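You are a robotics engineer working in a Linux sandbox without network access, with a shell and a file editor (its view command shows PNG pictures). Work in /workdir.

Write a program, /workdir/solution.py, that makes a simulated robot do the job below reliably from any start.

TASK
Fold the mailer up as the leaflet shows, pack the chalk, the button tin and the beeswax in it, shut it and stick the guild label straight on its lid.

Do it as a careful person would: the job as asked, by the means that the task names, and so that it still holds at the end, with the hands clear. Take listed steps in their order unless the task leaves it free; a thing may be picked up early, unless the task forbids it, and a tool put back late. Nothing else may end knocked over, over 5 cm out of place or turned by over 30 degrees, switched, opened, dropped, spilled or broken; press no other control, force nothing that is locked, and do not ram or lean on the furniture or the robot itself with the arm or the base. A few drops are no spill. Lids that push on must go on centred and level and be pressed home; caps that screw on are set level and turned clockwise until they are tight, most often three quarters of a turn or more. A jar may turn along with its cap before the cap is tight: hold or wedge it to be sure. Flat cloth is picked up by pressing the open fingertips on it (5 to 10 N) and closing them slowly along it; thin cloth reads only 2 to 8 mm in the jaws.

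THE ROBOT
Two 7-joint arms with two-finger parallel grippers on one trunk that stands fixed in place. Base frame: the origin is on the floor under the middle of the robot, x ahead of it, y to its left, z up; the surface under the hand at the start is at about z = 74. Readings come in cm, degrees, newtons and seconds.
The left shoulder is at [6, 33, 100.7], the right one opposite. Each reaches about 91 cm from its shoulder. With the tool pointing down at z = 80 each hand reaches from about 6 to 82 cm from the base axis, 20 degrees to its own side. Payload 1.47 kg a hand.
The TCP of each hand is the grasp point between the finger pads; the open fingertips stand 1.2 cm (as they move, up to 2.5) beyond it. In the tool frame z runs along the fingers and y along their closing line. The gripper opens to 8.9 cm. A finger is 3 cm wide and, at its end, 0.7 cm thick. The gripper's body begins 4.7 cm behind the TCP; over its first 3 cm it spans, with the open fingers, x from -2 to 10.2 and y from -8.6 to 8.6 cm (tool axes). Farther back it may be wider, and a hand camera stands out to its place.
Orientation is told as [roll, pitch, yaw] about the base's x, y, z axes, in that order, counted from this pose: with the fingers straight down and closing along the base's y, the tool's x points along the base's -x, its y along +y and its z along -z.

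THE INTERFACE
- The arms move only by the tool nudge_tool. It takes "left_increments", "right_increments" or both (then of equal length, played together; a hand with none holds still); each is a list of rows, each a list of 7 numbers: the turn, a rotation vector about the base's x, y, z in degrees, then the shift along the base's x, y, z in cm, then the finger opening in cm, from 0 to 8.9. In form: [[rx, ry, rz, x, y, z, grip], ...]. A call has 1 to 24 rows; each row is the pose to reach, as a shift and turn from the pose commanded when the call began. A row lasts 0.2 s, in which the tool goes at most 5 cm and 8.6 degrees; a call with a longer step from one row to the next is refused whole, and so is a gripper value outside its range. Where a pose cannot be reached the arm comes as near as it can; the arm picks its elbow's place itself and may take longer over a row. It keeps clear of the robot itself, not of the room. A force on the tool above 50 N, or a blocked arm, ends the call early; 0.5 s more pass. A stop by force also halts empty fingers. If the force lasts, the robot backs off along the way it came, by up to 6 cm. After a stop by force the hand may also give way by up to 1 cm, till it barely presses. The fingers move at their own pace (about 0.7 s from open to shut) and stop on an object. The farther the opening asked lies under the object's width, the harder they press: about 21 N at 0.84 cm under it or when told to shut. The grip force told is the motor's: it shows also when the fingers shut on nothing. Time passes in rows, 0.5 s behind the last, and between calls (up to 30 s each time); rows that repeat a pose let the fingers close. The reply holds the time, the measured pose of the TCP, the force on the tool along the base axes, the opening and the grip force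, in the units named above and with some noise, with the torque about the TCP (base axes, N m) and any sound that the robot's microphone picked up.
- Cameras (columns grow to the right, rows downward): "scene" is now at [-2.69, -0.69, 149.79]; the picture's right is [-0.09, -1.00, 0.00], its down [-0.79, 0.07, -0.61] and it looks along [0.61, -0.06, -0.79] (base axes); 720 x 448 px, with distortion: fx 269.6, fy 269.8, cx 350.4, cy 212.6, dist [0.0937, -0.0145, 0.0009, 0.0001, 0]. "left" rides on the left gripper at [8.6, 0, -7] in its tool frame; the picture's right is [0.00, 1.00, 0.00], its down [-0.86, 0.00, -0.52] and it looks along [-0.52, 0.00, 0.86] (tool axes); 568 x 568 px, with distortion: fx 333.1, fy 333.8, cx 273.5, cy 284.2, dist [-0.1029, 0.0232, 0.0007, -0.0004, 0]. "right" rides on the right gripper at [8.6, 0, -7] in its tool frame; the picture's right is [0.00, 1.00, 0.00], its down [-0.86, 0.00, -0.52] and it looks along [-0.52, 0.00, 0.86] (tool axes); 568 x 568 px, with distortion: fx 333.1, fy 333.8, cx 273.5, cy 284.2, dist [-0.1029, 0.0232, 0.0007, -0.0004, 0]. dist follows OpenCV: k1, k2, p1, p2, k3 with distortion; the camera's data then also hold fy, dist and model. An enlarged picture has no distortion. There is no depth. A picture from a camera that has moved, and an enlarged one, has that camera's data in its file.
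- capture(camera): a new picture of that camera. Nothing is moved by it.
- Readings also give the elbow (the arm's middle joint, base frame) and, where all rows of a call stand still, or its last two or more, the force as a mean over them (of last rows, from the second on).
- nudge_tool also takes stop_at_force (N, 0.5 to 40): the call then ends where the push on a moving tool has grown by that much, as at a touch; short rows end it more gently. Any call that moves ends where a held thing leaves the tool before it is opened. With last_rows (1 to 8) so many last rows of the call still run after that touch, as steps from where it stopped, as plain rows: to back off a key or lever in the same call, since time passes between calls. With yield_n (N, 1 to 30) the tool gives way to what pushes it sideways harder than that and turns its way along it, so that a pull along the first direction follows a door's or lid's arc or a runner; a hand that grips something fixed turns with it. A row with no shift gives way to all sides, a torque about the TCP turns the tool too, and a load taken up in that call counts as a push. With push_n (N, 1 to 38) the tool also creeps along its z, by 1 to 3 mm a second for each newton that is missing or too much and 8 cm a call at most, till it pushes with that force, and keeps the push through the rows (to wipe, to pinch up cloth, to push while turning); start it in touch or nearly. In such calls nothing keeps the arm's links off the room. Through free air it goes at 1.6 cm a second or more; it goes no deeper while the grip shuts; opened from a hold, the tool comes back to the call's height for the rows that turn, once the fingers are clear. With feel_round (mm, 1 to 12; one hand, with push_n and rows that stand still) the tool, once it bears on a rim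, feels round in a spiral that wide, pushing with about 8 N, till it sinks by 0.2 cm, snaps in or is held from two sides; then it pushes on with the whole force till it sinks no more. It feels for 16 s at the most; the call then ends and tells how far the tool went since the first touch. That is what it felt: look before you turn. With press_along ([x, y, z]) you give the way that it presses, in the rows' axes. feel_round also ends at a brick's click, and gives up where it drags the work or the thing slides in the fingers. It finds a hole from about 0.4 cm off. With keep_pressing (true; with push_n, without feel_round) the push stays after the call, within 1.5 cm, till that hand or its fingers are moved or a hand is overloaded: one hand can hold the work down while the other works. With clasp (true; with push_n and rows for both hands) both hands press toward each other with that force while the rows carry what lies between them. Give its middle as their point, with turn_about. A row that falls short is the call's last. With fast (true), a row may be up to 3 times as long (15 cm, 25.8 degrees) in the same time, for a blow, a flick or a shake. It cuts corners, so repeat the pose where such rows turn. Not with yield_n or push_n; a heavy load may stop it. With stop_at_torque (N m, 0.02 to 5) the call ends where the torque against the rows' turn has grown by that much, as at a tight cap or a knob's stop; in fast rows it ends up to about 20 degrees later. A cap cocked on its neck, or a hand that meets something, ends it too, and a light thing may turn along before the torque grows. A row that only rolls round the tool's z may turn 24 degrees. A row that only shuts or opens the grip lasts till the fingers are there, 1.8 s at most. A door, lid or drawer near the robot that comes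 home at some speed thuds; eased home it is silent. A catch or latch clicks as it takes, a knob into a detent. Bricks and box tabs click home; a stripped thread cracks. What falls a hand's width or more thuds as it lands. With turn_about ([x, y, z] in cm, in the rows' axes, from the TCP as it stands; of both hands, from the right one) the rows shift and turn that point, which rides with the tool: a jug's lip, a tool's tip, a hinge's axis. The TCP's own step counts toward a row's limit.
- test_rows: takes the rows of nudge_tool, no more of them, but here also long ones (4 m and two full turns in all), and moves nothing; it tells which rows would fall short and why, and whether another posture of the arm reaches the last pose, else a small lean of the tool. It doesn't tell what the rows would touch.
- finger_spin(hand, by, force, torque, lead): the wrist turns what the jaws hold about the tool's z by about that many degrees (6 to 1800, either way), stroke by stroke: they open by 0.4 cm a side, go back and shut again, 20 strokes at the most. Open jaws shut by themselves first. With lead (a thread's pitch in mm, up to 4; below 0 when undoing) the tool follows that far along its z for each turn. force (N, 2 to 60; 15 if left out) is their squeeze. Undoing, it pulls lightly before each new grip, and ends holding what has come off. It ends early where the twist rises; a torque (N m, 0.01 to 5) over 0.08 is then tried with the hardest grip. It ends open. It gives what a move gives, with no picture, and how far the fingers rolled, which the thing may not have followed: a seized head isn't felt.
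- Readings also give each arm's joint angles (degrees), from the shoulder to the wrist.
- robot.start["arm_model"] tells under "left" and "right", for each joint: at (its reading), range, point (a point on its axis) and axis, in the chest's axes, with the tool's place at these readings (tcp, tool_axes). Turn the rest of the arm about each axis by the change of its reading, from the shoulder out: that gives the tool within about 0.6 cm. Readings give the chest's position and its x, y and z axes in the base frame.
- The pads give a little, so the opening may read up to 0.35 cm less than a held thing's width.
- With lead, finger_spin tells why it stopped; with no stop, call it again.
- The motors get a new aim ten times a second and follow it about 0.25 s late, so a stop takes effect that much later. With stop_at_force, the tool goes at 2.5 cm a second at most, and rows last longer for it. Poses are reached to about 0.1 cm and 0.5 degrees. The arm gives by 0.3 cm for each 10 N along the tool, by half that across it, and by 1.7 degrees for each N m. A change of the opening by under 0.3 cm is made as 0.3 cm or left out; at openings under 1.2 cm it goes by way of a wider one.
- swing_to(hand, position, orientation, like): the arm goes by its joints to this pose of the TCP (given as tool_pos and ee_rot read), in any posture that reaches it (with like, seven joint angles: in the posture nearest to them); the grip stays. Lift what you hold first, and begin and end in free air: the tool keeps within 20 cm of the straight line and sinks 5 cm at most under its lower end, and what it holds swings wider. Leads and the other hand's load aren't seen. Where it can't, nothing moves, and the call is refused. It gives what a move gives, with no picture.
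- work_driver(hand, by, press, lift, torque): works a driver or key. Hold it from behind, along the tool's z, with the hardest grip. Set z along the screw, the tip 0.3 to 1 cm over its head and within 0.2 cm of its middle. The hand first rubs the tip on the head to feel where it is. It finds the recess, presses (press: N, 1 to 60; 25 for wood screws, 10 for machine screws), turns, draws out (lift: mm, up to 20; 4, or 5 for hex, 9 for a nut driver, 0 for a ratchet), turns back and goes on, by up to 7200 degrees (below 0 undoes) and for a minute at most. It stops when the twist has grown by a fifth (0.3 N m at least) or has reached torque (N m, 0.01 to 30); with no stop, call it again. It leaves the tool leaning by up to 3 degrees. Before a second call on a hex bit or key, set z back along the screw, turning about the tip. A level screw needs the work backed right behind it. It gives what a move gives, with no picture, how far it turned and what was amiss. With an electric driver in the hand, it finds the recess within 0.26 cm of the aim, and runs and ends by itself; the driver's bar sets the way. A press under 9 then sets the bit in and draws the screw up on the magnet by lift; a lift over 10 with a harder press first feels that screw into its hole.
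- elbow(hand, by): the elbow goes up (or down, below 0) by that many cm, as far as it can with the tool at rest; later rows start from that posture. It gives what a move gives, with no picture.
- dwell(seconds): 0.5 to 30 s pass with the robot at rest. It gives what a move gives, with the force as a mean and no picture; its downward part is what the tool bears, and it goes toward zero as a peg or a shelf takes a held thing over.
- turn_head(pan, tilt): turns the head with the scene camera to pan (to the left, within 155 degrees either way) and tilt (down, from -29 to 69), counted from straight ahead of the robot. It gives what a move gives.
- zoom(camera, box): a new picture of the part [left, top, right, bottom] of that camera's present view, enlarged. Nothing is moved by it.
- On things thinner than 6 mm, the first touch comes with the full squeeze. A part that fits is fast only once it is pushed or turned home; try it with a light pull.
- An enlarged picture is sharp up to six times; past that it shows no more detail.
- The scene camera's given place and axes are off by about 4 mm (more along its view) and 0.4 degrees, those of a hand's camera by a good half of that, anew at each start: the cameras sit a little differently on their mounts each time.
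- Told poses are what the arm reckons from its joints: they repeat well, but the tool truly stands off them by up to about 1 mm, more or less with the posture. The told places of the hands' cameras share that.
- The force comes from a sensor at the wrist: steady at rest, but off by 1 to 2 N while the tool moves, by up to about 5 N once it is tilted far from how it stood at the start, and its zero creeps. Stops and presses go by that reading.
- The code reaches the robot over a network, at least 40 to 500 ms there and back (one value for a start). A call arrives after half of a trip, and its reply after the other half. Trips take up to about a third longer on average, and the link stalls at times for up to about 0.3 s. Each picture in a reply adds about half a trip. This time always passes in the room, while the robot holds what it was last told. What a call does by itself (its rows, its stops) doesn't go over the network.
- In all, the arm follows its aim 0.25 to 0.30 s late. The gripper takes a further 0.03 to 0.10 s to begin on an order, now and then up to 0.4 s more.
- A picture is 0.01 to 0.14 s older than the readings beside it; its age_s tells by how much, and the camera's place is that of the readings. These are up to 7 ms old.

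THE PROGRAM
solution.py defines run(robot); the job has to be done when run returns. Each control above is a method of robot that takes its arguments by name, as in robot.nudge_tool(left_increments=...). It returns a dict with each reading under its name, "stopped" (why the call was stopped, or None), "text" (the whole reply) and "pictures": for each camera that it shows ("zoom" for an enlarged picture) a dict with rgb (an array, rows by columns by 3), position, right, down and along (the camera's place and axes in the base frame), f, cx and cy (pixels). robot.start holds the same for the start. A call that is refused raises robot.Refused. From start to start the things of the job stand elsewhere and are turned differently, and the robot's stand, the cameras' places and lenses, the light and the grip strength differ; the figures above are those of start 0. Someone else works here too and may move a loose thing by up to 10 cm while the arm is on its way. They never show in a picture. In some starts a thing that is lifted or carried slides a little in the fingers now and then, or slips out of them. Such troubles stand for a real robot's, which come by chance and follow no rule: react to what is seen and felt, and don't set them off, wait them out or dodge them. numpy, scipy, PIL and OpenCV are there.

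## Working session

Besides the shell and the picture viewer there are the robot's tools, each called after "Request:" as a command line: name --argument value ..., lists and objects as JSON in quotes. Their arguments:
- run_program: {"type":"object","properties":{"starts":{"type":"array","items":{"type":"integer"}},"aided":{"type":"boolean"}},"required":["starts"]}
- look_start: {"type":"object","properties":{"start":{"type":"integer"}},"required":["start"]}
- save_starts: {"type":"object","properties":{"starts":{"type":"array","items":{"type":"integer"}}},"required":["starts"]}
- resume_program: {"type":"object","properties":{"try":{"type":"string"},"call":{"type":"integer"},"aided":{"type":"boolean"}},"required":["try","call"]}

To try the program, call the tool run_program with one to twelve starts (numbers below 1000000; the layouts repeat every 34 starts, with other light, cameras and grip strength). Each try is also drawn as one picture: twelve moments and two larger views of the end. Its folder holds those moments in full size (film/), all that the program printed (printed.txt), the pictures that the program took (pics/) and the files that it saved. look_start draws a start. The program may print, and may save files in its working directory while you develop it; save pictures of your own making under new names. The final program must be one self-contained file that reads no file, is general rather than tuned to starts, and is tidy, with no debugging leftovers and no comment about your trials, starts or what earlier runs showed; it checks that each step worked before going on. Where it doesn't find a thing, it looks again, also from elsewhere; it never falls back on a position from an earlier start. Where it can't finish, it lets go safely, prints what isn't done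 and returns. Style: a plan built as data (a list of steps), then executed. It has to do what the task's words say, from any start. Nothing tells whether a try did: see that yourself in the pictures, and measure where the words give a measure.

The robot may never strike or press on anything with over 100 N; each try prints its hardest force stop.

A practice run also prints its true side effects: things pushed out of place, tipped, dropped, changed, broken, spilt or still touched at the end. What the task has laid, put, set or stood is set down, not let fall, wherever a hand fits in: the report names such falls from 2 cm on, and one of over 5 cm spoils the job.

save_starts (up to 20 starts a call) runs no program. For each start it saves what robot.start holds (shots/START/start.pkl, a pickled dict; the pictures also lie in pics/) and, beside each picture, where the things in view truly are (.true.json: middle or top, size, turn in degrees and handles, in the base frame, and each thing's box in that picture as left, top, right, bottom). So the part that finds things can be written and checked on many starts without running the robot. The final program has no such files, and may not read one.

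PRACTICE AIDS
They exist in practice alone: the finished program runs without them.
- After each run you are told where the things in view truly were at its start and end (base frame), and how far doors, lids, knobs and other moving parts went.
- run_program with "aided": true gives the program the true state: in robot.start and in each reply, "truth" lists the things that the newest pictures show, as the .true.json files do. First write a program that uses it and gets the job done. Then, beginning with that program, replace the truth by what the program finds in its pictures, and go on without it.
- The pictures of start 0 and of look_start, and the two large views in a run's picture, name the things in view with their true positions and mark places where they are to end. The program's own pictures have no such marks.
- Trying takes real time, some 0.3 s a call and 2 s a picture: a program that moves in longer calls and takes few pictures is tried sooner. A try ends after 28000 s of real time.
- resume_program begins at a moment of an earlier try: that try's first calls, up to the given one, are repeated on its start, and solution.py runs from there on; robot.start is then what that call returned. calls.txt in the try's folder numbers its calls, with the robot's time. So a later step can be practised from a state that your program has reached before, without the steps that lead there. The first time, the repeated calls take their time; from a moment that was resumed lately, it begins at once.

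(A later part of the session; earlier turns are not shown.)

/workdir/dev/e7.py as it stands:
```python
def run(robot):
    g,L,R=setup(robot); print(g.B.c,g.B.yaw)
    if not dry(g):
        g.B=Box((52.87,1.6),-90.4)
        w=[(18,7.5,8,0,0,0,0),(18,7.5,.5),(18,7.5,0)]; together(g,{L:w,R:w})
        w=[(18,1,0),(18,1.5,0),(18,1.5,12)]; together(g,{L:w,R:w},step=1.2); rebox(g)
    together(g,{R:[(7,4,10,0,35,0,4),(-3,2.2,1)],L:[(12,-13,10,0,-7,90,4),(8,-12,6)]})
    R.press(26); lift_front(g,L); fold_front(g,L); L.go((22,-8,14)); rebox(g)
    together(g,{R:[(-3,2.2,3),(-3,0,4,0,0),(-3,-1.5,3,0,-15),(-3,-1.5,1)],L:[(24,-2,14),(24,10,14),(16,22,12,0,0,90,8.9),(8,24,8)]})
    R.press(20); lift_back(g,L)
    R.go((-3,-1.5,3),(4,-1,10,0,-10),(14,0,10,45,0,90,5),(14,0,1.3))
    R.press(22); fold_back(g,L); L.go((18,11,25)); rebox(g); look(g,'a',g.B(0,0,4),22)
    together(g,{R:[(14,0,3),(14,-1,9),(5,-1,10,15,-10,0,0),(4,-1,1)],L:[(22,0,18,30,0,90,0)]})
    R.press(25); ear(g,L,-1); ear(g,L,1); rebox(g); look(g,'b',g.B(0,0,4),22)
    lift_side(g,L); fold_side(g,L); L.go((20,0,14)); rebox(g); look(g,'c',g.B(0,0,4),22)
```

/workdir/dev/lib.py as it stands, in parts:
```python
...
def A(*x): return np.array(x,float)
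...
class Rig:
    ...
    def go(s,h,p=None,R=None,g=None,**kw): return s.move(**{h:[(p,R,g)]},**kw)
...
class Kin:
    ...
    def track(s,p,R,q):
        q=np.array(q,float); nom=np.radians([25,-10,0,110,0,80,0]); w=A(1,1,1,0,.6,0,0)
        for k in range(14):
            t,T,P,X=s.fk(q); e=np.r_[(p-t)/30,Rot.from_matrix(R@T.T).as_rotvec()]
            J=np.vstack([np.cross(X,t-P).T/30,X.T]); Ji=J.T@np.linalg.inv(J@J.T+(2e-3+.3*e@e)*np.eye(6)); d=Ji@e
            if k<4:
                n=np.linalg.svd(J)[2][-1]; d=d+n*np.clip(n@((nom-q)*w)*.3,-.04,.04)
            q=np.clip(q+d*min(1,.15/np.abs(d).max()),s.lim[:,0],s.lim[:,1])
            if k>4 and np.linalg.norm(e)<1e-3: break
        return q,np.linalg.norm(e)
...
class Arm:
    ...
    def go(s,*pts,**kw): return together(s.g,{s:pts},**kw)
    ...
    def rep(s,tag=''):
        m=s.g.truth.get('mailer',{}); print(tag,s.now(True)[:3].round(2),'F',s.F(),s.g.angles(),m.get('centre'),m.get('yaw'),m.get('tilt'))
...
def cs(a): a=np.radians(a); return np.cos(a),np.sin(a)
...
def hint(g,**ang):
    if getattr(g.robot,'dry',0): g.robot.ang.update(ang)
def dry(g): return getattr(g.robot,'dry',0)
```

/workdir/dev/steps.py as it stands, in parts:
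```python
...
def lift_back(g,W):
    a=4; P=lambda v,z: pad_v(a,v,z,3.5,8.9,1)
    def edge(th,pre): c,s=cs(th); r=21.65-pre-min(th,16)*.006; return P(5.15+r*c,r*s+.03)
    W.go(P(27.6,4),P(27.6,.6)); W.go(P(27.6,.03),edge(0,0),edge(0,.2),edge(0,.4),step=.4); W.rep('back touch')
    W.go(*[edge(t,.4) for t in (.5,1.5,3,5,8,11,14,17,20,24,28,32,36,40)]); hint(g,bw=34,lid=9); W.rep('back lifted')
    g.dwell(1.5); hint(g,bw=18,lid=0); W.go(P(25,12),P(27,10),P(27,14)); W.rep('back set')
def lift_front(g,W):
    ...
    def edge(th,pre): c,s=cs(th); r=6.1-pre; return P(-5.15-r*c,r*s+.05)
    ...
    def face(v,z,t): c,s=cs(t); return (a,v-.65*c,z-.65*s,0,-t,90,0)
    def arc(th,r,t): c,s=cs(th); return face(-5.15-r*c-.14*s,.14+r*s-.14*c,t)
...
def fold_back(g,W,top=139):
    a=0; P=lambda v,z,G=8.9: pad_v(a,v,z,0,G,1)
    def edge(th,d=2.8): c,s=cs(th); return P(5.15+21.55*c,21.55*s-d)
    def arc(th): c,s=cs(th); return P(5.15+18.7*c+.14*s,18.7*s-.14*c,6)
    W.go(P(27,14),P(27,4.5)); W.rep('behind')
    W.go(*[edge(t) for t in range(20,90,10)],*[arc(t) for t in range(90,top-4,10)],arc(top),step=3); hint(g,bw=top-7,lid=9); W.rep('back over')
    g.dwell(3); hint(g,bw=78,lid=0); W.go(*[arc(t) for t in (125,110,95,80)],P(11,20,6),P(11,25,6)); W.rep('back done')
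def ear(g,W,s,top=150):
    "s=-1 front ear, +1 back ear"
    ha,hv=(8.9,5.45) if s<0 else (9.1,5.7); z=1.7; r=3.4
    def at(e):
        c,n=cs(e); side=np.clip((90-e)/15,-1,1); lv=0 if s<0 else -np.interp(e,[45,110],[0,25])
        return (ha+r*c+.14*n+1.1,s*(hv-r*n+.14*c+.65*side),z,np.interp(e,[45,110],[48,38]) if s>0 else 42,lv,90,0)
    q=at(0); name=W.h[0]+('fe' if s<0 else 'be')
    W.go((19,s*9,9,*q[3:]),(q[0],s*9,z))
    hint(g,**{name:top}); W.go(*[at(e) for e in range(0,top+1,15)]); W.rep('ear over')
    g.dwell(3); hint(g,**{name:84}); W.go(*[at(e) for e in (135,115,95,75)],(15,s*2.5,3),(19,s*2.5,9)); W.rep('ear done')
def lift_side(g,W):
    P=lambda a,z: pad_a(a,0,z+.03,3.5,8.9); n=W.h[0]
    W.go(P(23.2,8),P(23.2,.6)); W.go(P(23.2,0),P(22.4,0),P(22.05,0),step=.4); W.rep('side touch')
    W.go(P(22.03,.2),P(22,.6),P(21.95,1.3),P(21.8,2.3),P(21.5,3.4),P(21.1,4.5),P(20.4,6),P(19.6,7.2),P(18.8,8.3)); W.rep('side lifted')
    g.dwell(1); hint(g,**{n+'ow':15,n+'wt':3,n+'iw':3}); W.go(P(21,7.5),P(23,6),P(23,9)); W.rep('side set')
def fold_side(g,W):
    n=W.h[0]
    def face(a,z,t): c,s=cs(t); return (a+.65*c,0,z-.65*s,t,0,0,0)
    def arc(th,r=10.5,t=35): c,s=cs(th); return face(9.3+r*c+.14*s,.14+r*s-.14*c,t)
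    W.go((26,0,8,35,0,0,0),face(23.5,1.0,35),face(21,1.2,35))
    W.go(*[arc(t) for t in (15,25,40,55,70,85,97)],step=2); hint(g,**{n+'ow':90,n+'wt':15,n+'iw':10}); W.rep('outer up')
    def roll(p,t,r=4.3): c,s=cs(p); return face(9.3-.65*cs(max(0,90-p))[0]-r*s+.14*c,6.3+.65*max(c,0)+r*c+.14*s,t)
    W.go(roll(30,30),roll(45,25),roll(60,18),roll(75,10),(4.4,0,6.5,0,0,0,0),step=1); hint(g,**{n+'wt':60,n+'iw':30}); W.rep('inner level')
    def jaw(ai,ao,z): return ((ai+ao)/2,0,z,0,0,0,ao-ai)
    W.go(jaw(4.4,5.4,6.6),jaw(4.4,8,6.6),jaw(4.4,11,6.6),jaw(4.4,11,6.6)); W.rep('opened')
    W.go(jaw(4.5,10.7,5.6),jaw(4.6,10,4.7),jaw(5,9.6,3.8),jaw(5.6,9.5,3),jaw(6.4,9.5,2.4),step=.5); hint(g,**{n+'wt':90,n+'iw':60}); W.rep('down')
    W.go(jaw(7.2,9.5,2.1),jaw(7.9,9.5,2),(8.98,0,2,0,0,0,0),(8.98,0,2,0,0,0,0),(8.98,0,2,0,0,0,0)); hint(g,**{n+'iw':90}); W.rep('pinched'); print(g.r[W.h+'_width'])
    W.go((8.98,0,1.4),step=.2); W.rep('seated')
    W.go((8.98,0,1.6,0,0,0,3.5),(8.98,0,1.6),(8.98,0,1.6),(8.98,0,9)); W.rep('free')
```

```bash
cd /workdir; python3 - <<'EOF'
s=open('dev/lib.py').read()
s=s.replace("d=d+n*np.clip(n@((nom-q)*w)*.3,-.04,.04)","d=d+n*np.clip(n@((nom-q)*w-12*np.sign(q)*np.maximum(np.abs(q)-2.6,0)*A(1,0,1,0,1,0,1))*.3,-.04,.04)")
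open('dev/lib.py','w').write(s)
s=open('dev/steps.py').read()
s=s.replace("lv=0 if s<0 else -np.interp(e,[45,110],[0,25])","lv=0 if s<0 else -np.interp(e,[45,110],[0,10])")
s=s.replace("np.interp(e,[45,110],[48,38]) if s>0 else 42","np.interp(e,[45,110],[48,44]) if s>0 else 42")
s=s.replace("W.go((19,s*9,9,*q[3:]),(q[0],s*9,z))","W.go((17,s*2,7,*q[3:]),(18,s*9,6),(q[0],s*9,z))").replace("(15,s*2.5,3),(19,s*2.5,9)); W.rep('ear done')","(15,s*2.5,3),(17,s*2,7)); W.rep('ear done')")
s=s.replace("W.go(P(23.2,8),P(23.2,.6))","W.go(P(23.2,5),P(23.2,.6))")
i=s.index("    def arc(th,r=10.5,t=35)"); j=s.index("    def roll(p,t")
s=s[:i]+'''    def edge(th,d=2.2): c,s=cs(th); return (9.3+13*c+1.2,0,max(13*s-d,.5),0,0,0,0)
    W.go((25,0,7,0,0,0,0),(24.5,0,.6))
    W.go(*[edge(t) for t in (12,18,25,35,45,60,75,88)],face(8.2,10.7,0),step=2); hint(g,**{n+'ow':90,n+'wt':15,n+'iw':10}); W.rep('outer up')
'''+s[j:]
s=s.replace("roll(30,30),roll(45,25),roll(60,18),roll(75,10)","roll(30,0),roll(45,0),roll(60,0),roll(75,0)")
s=s.replace("W.go(P(21,7.5),P(23,6),P(23,9))","W.go(P(21,7.5),P(23.5,6))")
s=s.replace("W.go(P(25,12),P(27,10),P(27,14))","W.go(P(24,12.5),P(26.5,8.5))").replace("W.go(P(27,14),P(27,4.5))","W.go(P(26.6,4.5))")
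open('dev/steps.py','w').write(s)
s=open('dev/e7.py').read()
s=s.replace("(5,-1,10,15,-10,0,0),(4,-1,1)","(7,-1,10,20,-10,0,0),(5,-1,1)")
open('dev/e7.py','w').write(s)
EOF
dev/mk dev/steps.py dev/e7.py; dev/dry 47.7 1.6 -90.5 | grep '#\|time'
```

```text
ok
    #6 t=12 hh(1.5, 'cam', 'link')
    #12 t=27 lcard(0.8, 'link', 'fw')
    #31 t=72 rJOINT(7, 1)
    #34 t=79 lcard(0.6, 'link', 'fw')
    #36 t=84 lcard(0.2, 'link', 'lfe')
    #38 t=89 lcard(-0.1, 'link', 'llw')
    #40 t=95 lcard(0.4, 'link', 'lbe')
    #44 t=101 lcard(0.7, 'link', 'lbe')
    #45 t=104 lcard(0.9, 'link', 'lbe')
    #48 t=108 lJOINT(7, 3)
    #49 t=112 lcard(0.3, 'link', 'liw')
    #50 t=114 lcard(-0.6, 'link', 'liw')
    #52 t=119 lcard(-0.1, 'link', 'liw')
    #53 t=120 lcard(0.4, 'link', 'lwt')
    #54 t=122 lcard(0.3, 'link', 'lwt')
time 126 calls 58
```

Request:
run_program --starts '[2]' --aided true

```text
start 2: the program crashed; ended at 5 s after 2 calls; force stops 0; side effects: none; picture: runs/022_start2/film.png
truly, at the start (base frame, cm): mailer middle [52.9, 1.6, 74.1], turned -90.0 degrees; chalk middle [74.9, 25.7, 74.8], turned -118.0 degrees; mailer inside top [53.3, 1.6, 74.3], turned -90.0 degrees; button tin middle [59.6, 41.2, 74.8], turned 105.0 degrees; beeswax middle [65.1, 22.5, 74.8], turned -157.0 degrees; guild label middle [55.4, -39.6, 81.6], turned -74.0 degrees; mailer right inner wall middle [52.7, -17.5, 74.1], turned to -0.0 degrees (shut 90.0, open 0.0); mailer right wall top middle [52.7, -14.2, 74.1], turned to -0.0 degrees (shut 90.0, open 0.0); mailer right outer wall middle [52.8, -10.8, 74.1], turned to -0.0 degrees (shut 90.0, open 0.0); mailer right back ear middle [60.8, -9.7, 74.1], turned to 0.0 degrees (shut 90.0, open 0.0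); label feeder middle [60.5, -38.1, 77.7], turned -74.0 degrees; mailer right front ear middle [44.7, -9.6, 74.1], turned to -0.0 degrees (shut 90.0, open 0.0); mailer left inner wall middle [53.0, 20.7, 74.1], turned to -0.0 degrees (shut 90.0, open 0.0); mailer right lid wing middle [69.0, -9.0, 74.1], turned to 0.0 degrees (shut 90.0, open 0.0); mailer left wall top middle [53.0, 17.4, 74.1], turned to -0.0 degrees (shut 90.0, open 0.0); mailer left outer wall middle [53.0, 14.0, 74.1], turned to -0.0 degrees (shut 90.0, open 0.0)
truly, at the end (base frame, cm): mailer middle [52.9, 1.6, 74.1], turned -90.0 degrees; chalk middle [74.9, 25.7, 74.8], turned -118.0 degrees; mailer inside top [53.3, 1.6, 74.3], turned -90.0 degrees; button tin middle [59.6, 41.2, 74.8], turned 105.0 degrees; beeswax middle [65.1, 22.5, 74.8], turned -157.0 degrees; mailer left front ear middle [44.9, 12.9, 74.1], turned to -0.0 degrees (shut 90.0, open 0.0); mailer right back ear middle [60.8, -9.7, 74.1], turned to 0.0 degrees (shut 90.0, open 0.0); mailer right outer wall middle [52.8, -10.8, 74.1], turned to -0.0 degrees (shut 90.0, open 0.0); mailer back wall middle [61.1, 1.5, 74.1], turned to -0.0 degrees (shut 90.0, open 0.0); mailer right wall top middle [52.7, -14.2, 74.1], turned to -0.0 degrees (shut 90.0, open 0.0); mailer right lid wing middle [69.0, -9.0, 74.1], turned to 0.0 degrees (shut 90.0, open 0.0); mailer right inner wall middle [52.7, -17.5, 74.1], turned to -0.0 degrees (shut 90.0, open 0.0); mailer front wall middle [44.7, 1.6, 74.1], turned to 0.0 degrees (shut 90.0, open 0.0); mailer left outer wall middle [53.0, 14.0, 74.1], turned to -0.0 degrees (shut 90.0, open 0.0); mailer left wall top middle [53.0, 17.4, 74.1], turned to -0.0 degrees (shut 90.0, open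 0.0); mailer lid middle [69.1, 1.5, 74.1], turned to -0.0 degrees (shut 90.0, open 0.0)
truly, parts that move: mailer right inner wall turns from 90 (shut) to 0 (open) degrees: -0 at the start, -0 to -0 on the way, -0 at the end; mailer right wall top turns from 90 (shut) to 0 (open) degrees: -0 at the start, -0 to -0 on the way, -0 at the end; mailer right outer wall turns from 90 (shut) to 0 (open) degrees: -0 at the start, -0 to -0 on the way, -0 at the end; mailer right back ear turns from 90 (shut) to 0 (open) degrees: 0 at the start, 0 to 0 on the way, 0 at the end; mailer right front ear turns from 90 (shut) to 0 (open) degrees: -0 at the start, -0 to -0 on the way, -0 at the end; mailer left inner wall turns from 90 (shut) to 0 (open) degrees: -0 at the start, -0 to -0 on the way, -0 at the end; mailer right lid wing turns from 90 (shut) to 0 (open) degrees: 0 at the start, 0 to 0 on the way, 0 at the end; mailer left wall top turns from 90 (shut) to 0 (open) degrees: -0 at the start, -0 to -0 on the way, -0 at the end
[52.9  1.6 74. ] -90.5
   >>  right hand out of reach, approached as far as the arm can: row 12 (row 12: the arm is stretched; short by 1.3 cm and 2.0 degrees)
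Traceback (most recent call last):
  File "solution.py", line 272, in run
    together(g,{R:[(7,4,10,0,35,0,4),(-3,2.2,1)],L:[(12,-13,10,0,-7,90,4),(8,-12,6)]})
    ~~~~~~~~^^^^^^^^^^^^^^^^^^^^^^^^^^^^^^^^^^^^^^^^^^^^^^^^^^^^^^^^^^^^^^^^^^^^^^^^^^
  File "solution.py", line 189, in together
    return g.move(**out,step=4.9,turn=8.5,**kw)
           ~~~~~~^^^^^^^^^^^^^^^^^^^^^^^^^^^^^^
  File "solution.py", line 67, in move
    if short: raise RuntimeError('short '+str([s.r[h+'_joint angles'] for h in H]))
              ^^^^^^^^^^^^^^^^^^^^^^^^^^^^^^^^^^^^^^^^^^^^^^^^^^^^^^^^^^^^^^^^^^^^^
RuntimeError: short [[62.3, -11.5, -31.7, 147.7, -15.6, 37.2, -47.6], [12.8, 76.1, 56.5, 20.1, -35.7, 120.2, -144.6]]
```

```bash
cd /workdir; dev/pr 0 200
```

```text
[52.9  1.6 74. ] -90.5
   >>  right hand out of reach, approached as far as the arm can: row 12 (row 12: the arm is stretched; short by 1.3 cm and 2.0 degrees)
Traceback (most recent call last):
  File "solution.py", line 272, in run
    together(g,{R:[(7,4,10,0,35,0,4),(-3,2.2,1)],L:[(12,-13,10,0,-7,90,4),(8,-12,6)]})
    ~~~~~~~~^^^^^^^^^^^^^^^^^^^^^^^^^^^^^^^^^^^^^^^^^^^^^^^^^^^^^^^^^^^^^^^^^^^^^^^^^^
  File "solution.py", line 189, in together
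    return g.move(**out,step=4.9,turn=8.5,**kw)
           ~~~~~~^^^^^^^^^^^^^^^^^^^^^^^^^^^^^^
  File "solution.py", line 67, in move
    if short: raise RuntimeError('short '+str([s.r[h+'_joint angles'] for h in H]))
              ^^^^^^^^^^^^^^^^^^^^^^^^^^^^^^^^^^^^^^^^^^^^^^^^^^^^^^^^^^^^^^^^^^^^^
RuntimeError: short [[62.3, -11.5, -31.7, 147.7, -15.6, 37.2, -47.6], [12.8, 76.1, 56.5, 20.1, -35.7, 120.2, -144.6]]
```

```bash
cd /workdir; sed -i "s/if getattr(g.robot,'dry',0): g.robot/if dry(g): g.robot/; s/def dry(g): return getattr(g.robot,'dry',0)/def dry(g): return type(g.robot).__name__=='Fake'/" dev/lib.py; sed -i "s/(7,4,10,0,35,0,4)/(7,2,8,0,35,0,4)/" dev/e7.py; dev/mk dev/steps.py dev/e7.py
```

```text
ok
```

Request:
run_program --starts '[2]' --aided true

```text
start 2: the program crashed; ended at 53 s after 21 calls; force stops 0; side effects: swap box is still touched; picture: runs/023_start2/film.png
truly, at the start (base frame, cm): mailer middle [52.9, 1.6, 74.1], turned -90.0 degrees; chalk middle [74.9, 25.7, 74.8], turned -118.0 degrees; mailer inside top [53.3, 1.6, 74.3], turned -90.0 degrees; button tin middle [59.6, 41.2, 74.8], turned 105.0 degrees; beeswax middle [65.1, 22.5, 74.8], turned -157.0 degrees; guild label middle [55.4, -39.6, 81.6], turned -74.0 degrees; mailer right inner wall middle [52.7, -17.5, 74.1], turned to -0.0 degrees (shut 90.0, open 0.0); mailer right wall top middle [52.7, -14.2, 74.1], turned to -0.0 degrees (shut 90.0, open 0.0); mailer right outer wall middle [52.8, -10.8, 74.1], turned to -0.0 degrees (shut 90.0, open 0.0); mailer right back ear middle [60.8, -9.7, 74.1], turned to 0.0 degrees (shut 90.0, open 0.0); label feeder middle [60.5, -38.1, 77.7], turned -74.0 degrees; mailer right front ear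 middle [44.7, -9.6, 74.1], turned to -0.0 degrees (shut 90.0, open 0.0); mailer left inner wall middle [53.0, 20.7, 74.1], turned to -0.0 degrees (shut 90.0, open 0.0); mailer right lid wing middle [69.0, -9.0, 74.1], turned to 0.0 degrees (shut 90.0, open 0.0); mailer left wall top middle [53.0, 17.4, 74.1], turned to -0.0 degrees (shut 90.0, open 0.0); mailer left outer wall middle [53.0, 14.0, 74.1], turned to -0.0 degrees (shut 90.0, open 0.0)
truly, at the end (base frame, cm): mailer middle [48.3, 1.9, 74.1], turned -91.0 degrees; chalk middle [74.9, 25.7, 74.8], turned -118.0 degrees; mailer inside top [48.7, 1.9, 74.3], turned -91.0 degrees; button tin middle [59.6, 41.2, 74.8], turned 105.0 degrees; beeswax middle [65.1, 22.5, 74.8], turned -157.0 degrees; guild label middle [55.4, -39.6, 81.6], turned -74.0 degrees; mailer front wall middle [40.1, 2.0, 74.5], turned to 7.1 degrees (shut 90.0, open 0.0); mailer left outer wall middle [48.5, 14.3, 74.2], turned to 0.7 degrees (shut 90.0, open 0.0); mailer left front ear middle [40.5, 13.3, 74.5], turned to 0.0 degrees (shut 90.0, open 0.0); mailer back wall middle [56.5, 1.7, 74.2], turned to 0.1 degrees (shut 90.0, open 0.0); mailer tuck flap middle [72.2, 1.5, 74.2], turned to -0.0 degrees (shut 90.0, open 0.0); mailer left lid wing middle [64.7, 12.0, 74.2], turned to 0.0 degrees (shut 90.0, open 0.0); mailer left wall top middle [48.6, 17.7, 74.2], turned to -0.0 degrees (shut 90.0, open 0.0); mailer left back ear middle [56.5, 13.0, 74.2], turned to 0.1 degrees (shut 90.0, open 0.0); mailer lid middle [64.5, 1.6, 74.2], turned to -0.1 degrees (shut 90.0, open 0.0); mailer right front ear middle [40.1, -9.2, 74.5], turned to 0.0 degrees (shut 90.0, open 0.0)
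truly, parts that move: mailer right inner wall turns from 90 (shut) to 0 (open) degrees: -0 at the start, -0 to -0 on the way, 0 at the end; mailer right wall top turns from 90 (shut) to 0 (open) degrees: -0 at the start, -0 to -0 on the way, -0 at the end; mailer right outer wall turns from 90 (shut) to 0 (open) degrees: -0 at the start, -0 to 0.2 on the way, 0.1 at the end; mailer right back ear turns from 90 (shut) to 0 (open) degrees: 0 at the start, 0 to 0 on the way, 0 at the end; mailer right front ear turns from 90 (shut) to 0 (open) degrees: -0 at the start, -0 to -0 on the way, 0 at the end; mailer left inner wall turns from 90 (shut) to 0 (open) degrees: -0 at the start, -0 to -0 on the way, 0 at the end; mailer right lid wing turns from 90 (shut) to 0 (open) degrees: 0 at the start, 0 to 0 on the way, 0 at the end; mailer left wall top turns from 90 (shut) to 0 (open) degrees: -0 at the start, -0 to -0 on the way, -0 at the end
[52.9  1.6 74. ] -90.5
box [47.7  1.6] -90.5 
front touch [ 2.83 -9.11  0.24] F [ 0.6 -7.7  2.7]  [47.8, 1.7, 74.1] -90.0 0
front lifted [ 2.78 -7.27  3.98] F [-0.1  0.  -0.2] fw=6 [48.0, 1.8, 74.1] -91.0 0
front set [  2.8  -10.54   3.71] F [ 0.1 -0.2 -0.1] fw=6 [48.0, 1.8, 74.1] -91.0 0
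front over [ 4.04 -2.16  2.55] F [-0.2  0.1  0.1] fw=7 low=1 [48.3, 1.8, 74.1] -91.0 0
front done [  3.98 -10.07  14.01] F [ 0.1  0.1 -0.1] fw=7 low=1 [48.3, 1.8, 74.1] -91.0 0
box [48.3  1.8] -91.1 fw=7 low=1
   >> stopped in row 5 (right hand): the held thing left the tool; the commanded 
   >>  left hand out of reach, approached as far as the arm can: row 1 (row 1: joint 1 at its end (1 is at the shoulder); short by 2.7 cm and 2.0 degrees)
Traceback (most recent call last):
  File "solution.py", line 275, in run
    R.press(20); lift_back(g,L)
                 ~~~~~~~~~^^^^^
  File "solution.py", line 212, in lift_back
    W.go(P(27.6,4),P(27.6,.6)); W.go(P(27.6,.03),edge(0,0),edge(0,.2),edge(0,.4),step=.4); W.rep('back touch')
    ~~~~^^^^^^^^^^^^^^^^^^^^^^
  File "solution.py", line 177, in go
    def go(s,*pts,**kw): return together(s.g,{s:pts},**kw)
                                ~~~~~~~~^^^^^^^^^^^^^^^^^^
  File "solution.py", line 189, in together
    return g.move(**out,step=4.9,turn=8.5,**kw)
           ~~~~~~^^^^^^^^^^^^^^^^^^^^^^^^^^^^^^
  File "solution.py", line 67, in move
    if short: raise RuntimeError('short '+str([s.r[h+'_joint angles'] for h in H]))
              ^^^^^^^^^^^^^^^^^^^^^^^^^^^^^^^^^^^^^^^^^^^^^^^^^^^^^^^^^^^^^^^^^^^^^
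RuntimeError: short [[175.3, -82.6, -91.3, 44.4, -83.9, 94.3, -51.5], [-2.3, 43.6, 53.4, 113.4, -68.4, 47.5, -87.6]]
```

```bash
cd /workdir; dev/pr 0 200 | head -30
```

```text
[52.9  1.6 74. ] -90.5
box [47.7  1.6] -90.5 
front touch [ 2.83 -9.11  0.24] F [ 0.6 -7.7  2.7]  [47.8, 1.7, 74.1] -90.0 0
front lifted [ 2.78 -7.27  3.98] F [-0.1  0.  -0.2] fw=6 [48.0, 1.8, 74.1] -91.0 0
front set [  2.8  -10.54   3.71] F [ 0.1 -0.2 -0.1] fw=6 [48.0, 1.8, 74.1] -91.0 0
front over [ 4.04 -2.16  2.55] F [-0.2  0.1  0.1] fw=7 low=1 [48.3, 1.8, 74.1] -91.0 0
front done [  3.98 -10.07  14.01] F [ 0.1  0.1 -0.1] fw=7 low=1 [48.3, 1.8, 74.1] -91.0 0
box [48.3  1.8] -91.1 fw=7 low=1
   >> stopped in row 5 (right hand): the held thing left the tool; the commanded 
   >>  left hand out of reach, approached as far as the arm can: row 1 (row 1: joint 1 at its end (1 is at the shoulder); short by 2.7 cm and 2.0 degrees)
Traceback (most recent call last):
  File "solution.py", line 275, in run
    R.press(20); lift_back(g,L)
                 ~~~~~~~~~^^^^^
  File "solution.py", line 212, in lift_back
    W.go(P(27.6,4),P(27.6,.6)); W.go(P(27.6,.03),edge(0,0),edge(0,.2),edge(0,.4),step=.4); W.rep('back touch')
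    ~~~~^^^^^^^^^^^^^^^^^^^^^^
  File "solution.py", line 177, in go
    def go(s,*pts,**kw): return together(s.g,{s:pts},**kw)
                                ~~~~~~~~^^^^^^^^^^^^^^^^^^
  File "solution.py", line 189, in together
    return g.move(**out,step=4.9,turn=8.5,**kw)
           ~~~~~~^^^^^^^^^^^^^^^^^^^^^^^^^^^^^^
  File "solution.py", line 67, in move
    if short: raise RuntimeError('short '+str([s.r[h+'_joint angles'] for h in H]))
              ^^^^^^^^^^^^^^^^^^^^^^^^^^^^^^^^^^^^^^^^^^^^^^^^^^^^^^^^^^^^^^^^^^^^^
```

```bash
cd /workdir; ls; wc -l dev/*; ls runs | tail -5
```

```text
__pycache__
dev
pics
runs
shots
solution.py
start0
   49 dev/dry
   20 dev/e1.py
   34 dev/e2.py
   12 dev/e3.py
   32 dev/e4.py
   17 dev/e5.py
   13 dev/e6.py
   15 dev/e7.py
   58 dev/geo.py
  201 dev/lib.py
    2 dev/mk
    2 dev/pr
   10 dev/sheet
   64 dev/steps.py
   26 dev/util.py
  555 total
019_start2
020_start2
021_start2
022_start2
023_start2
```

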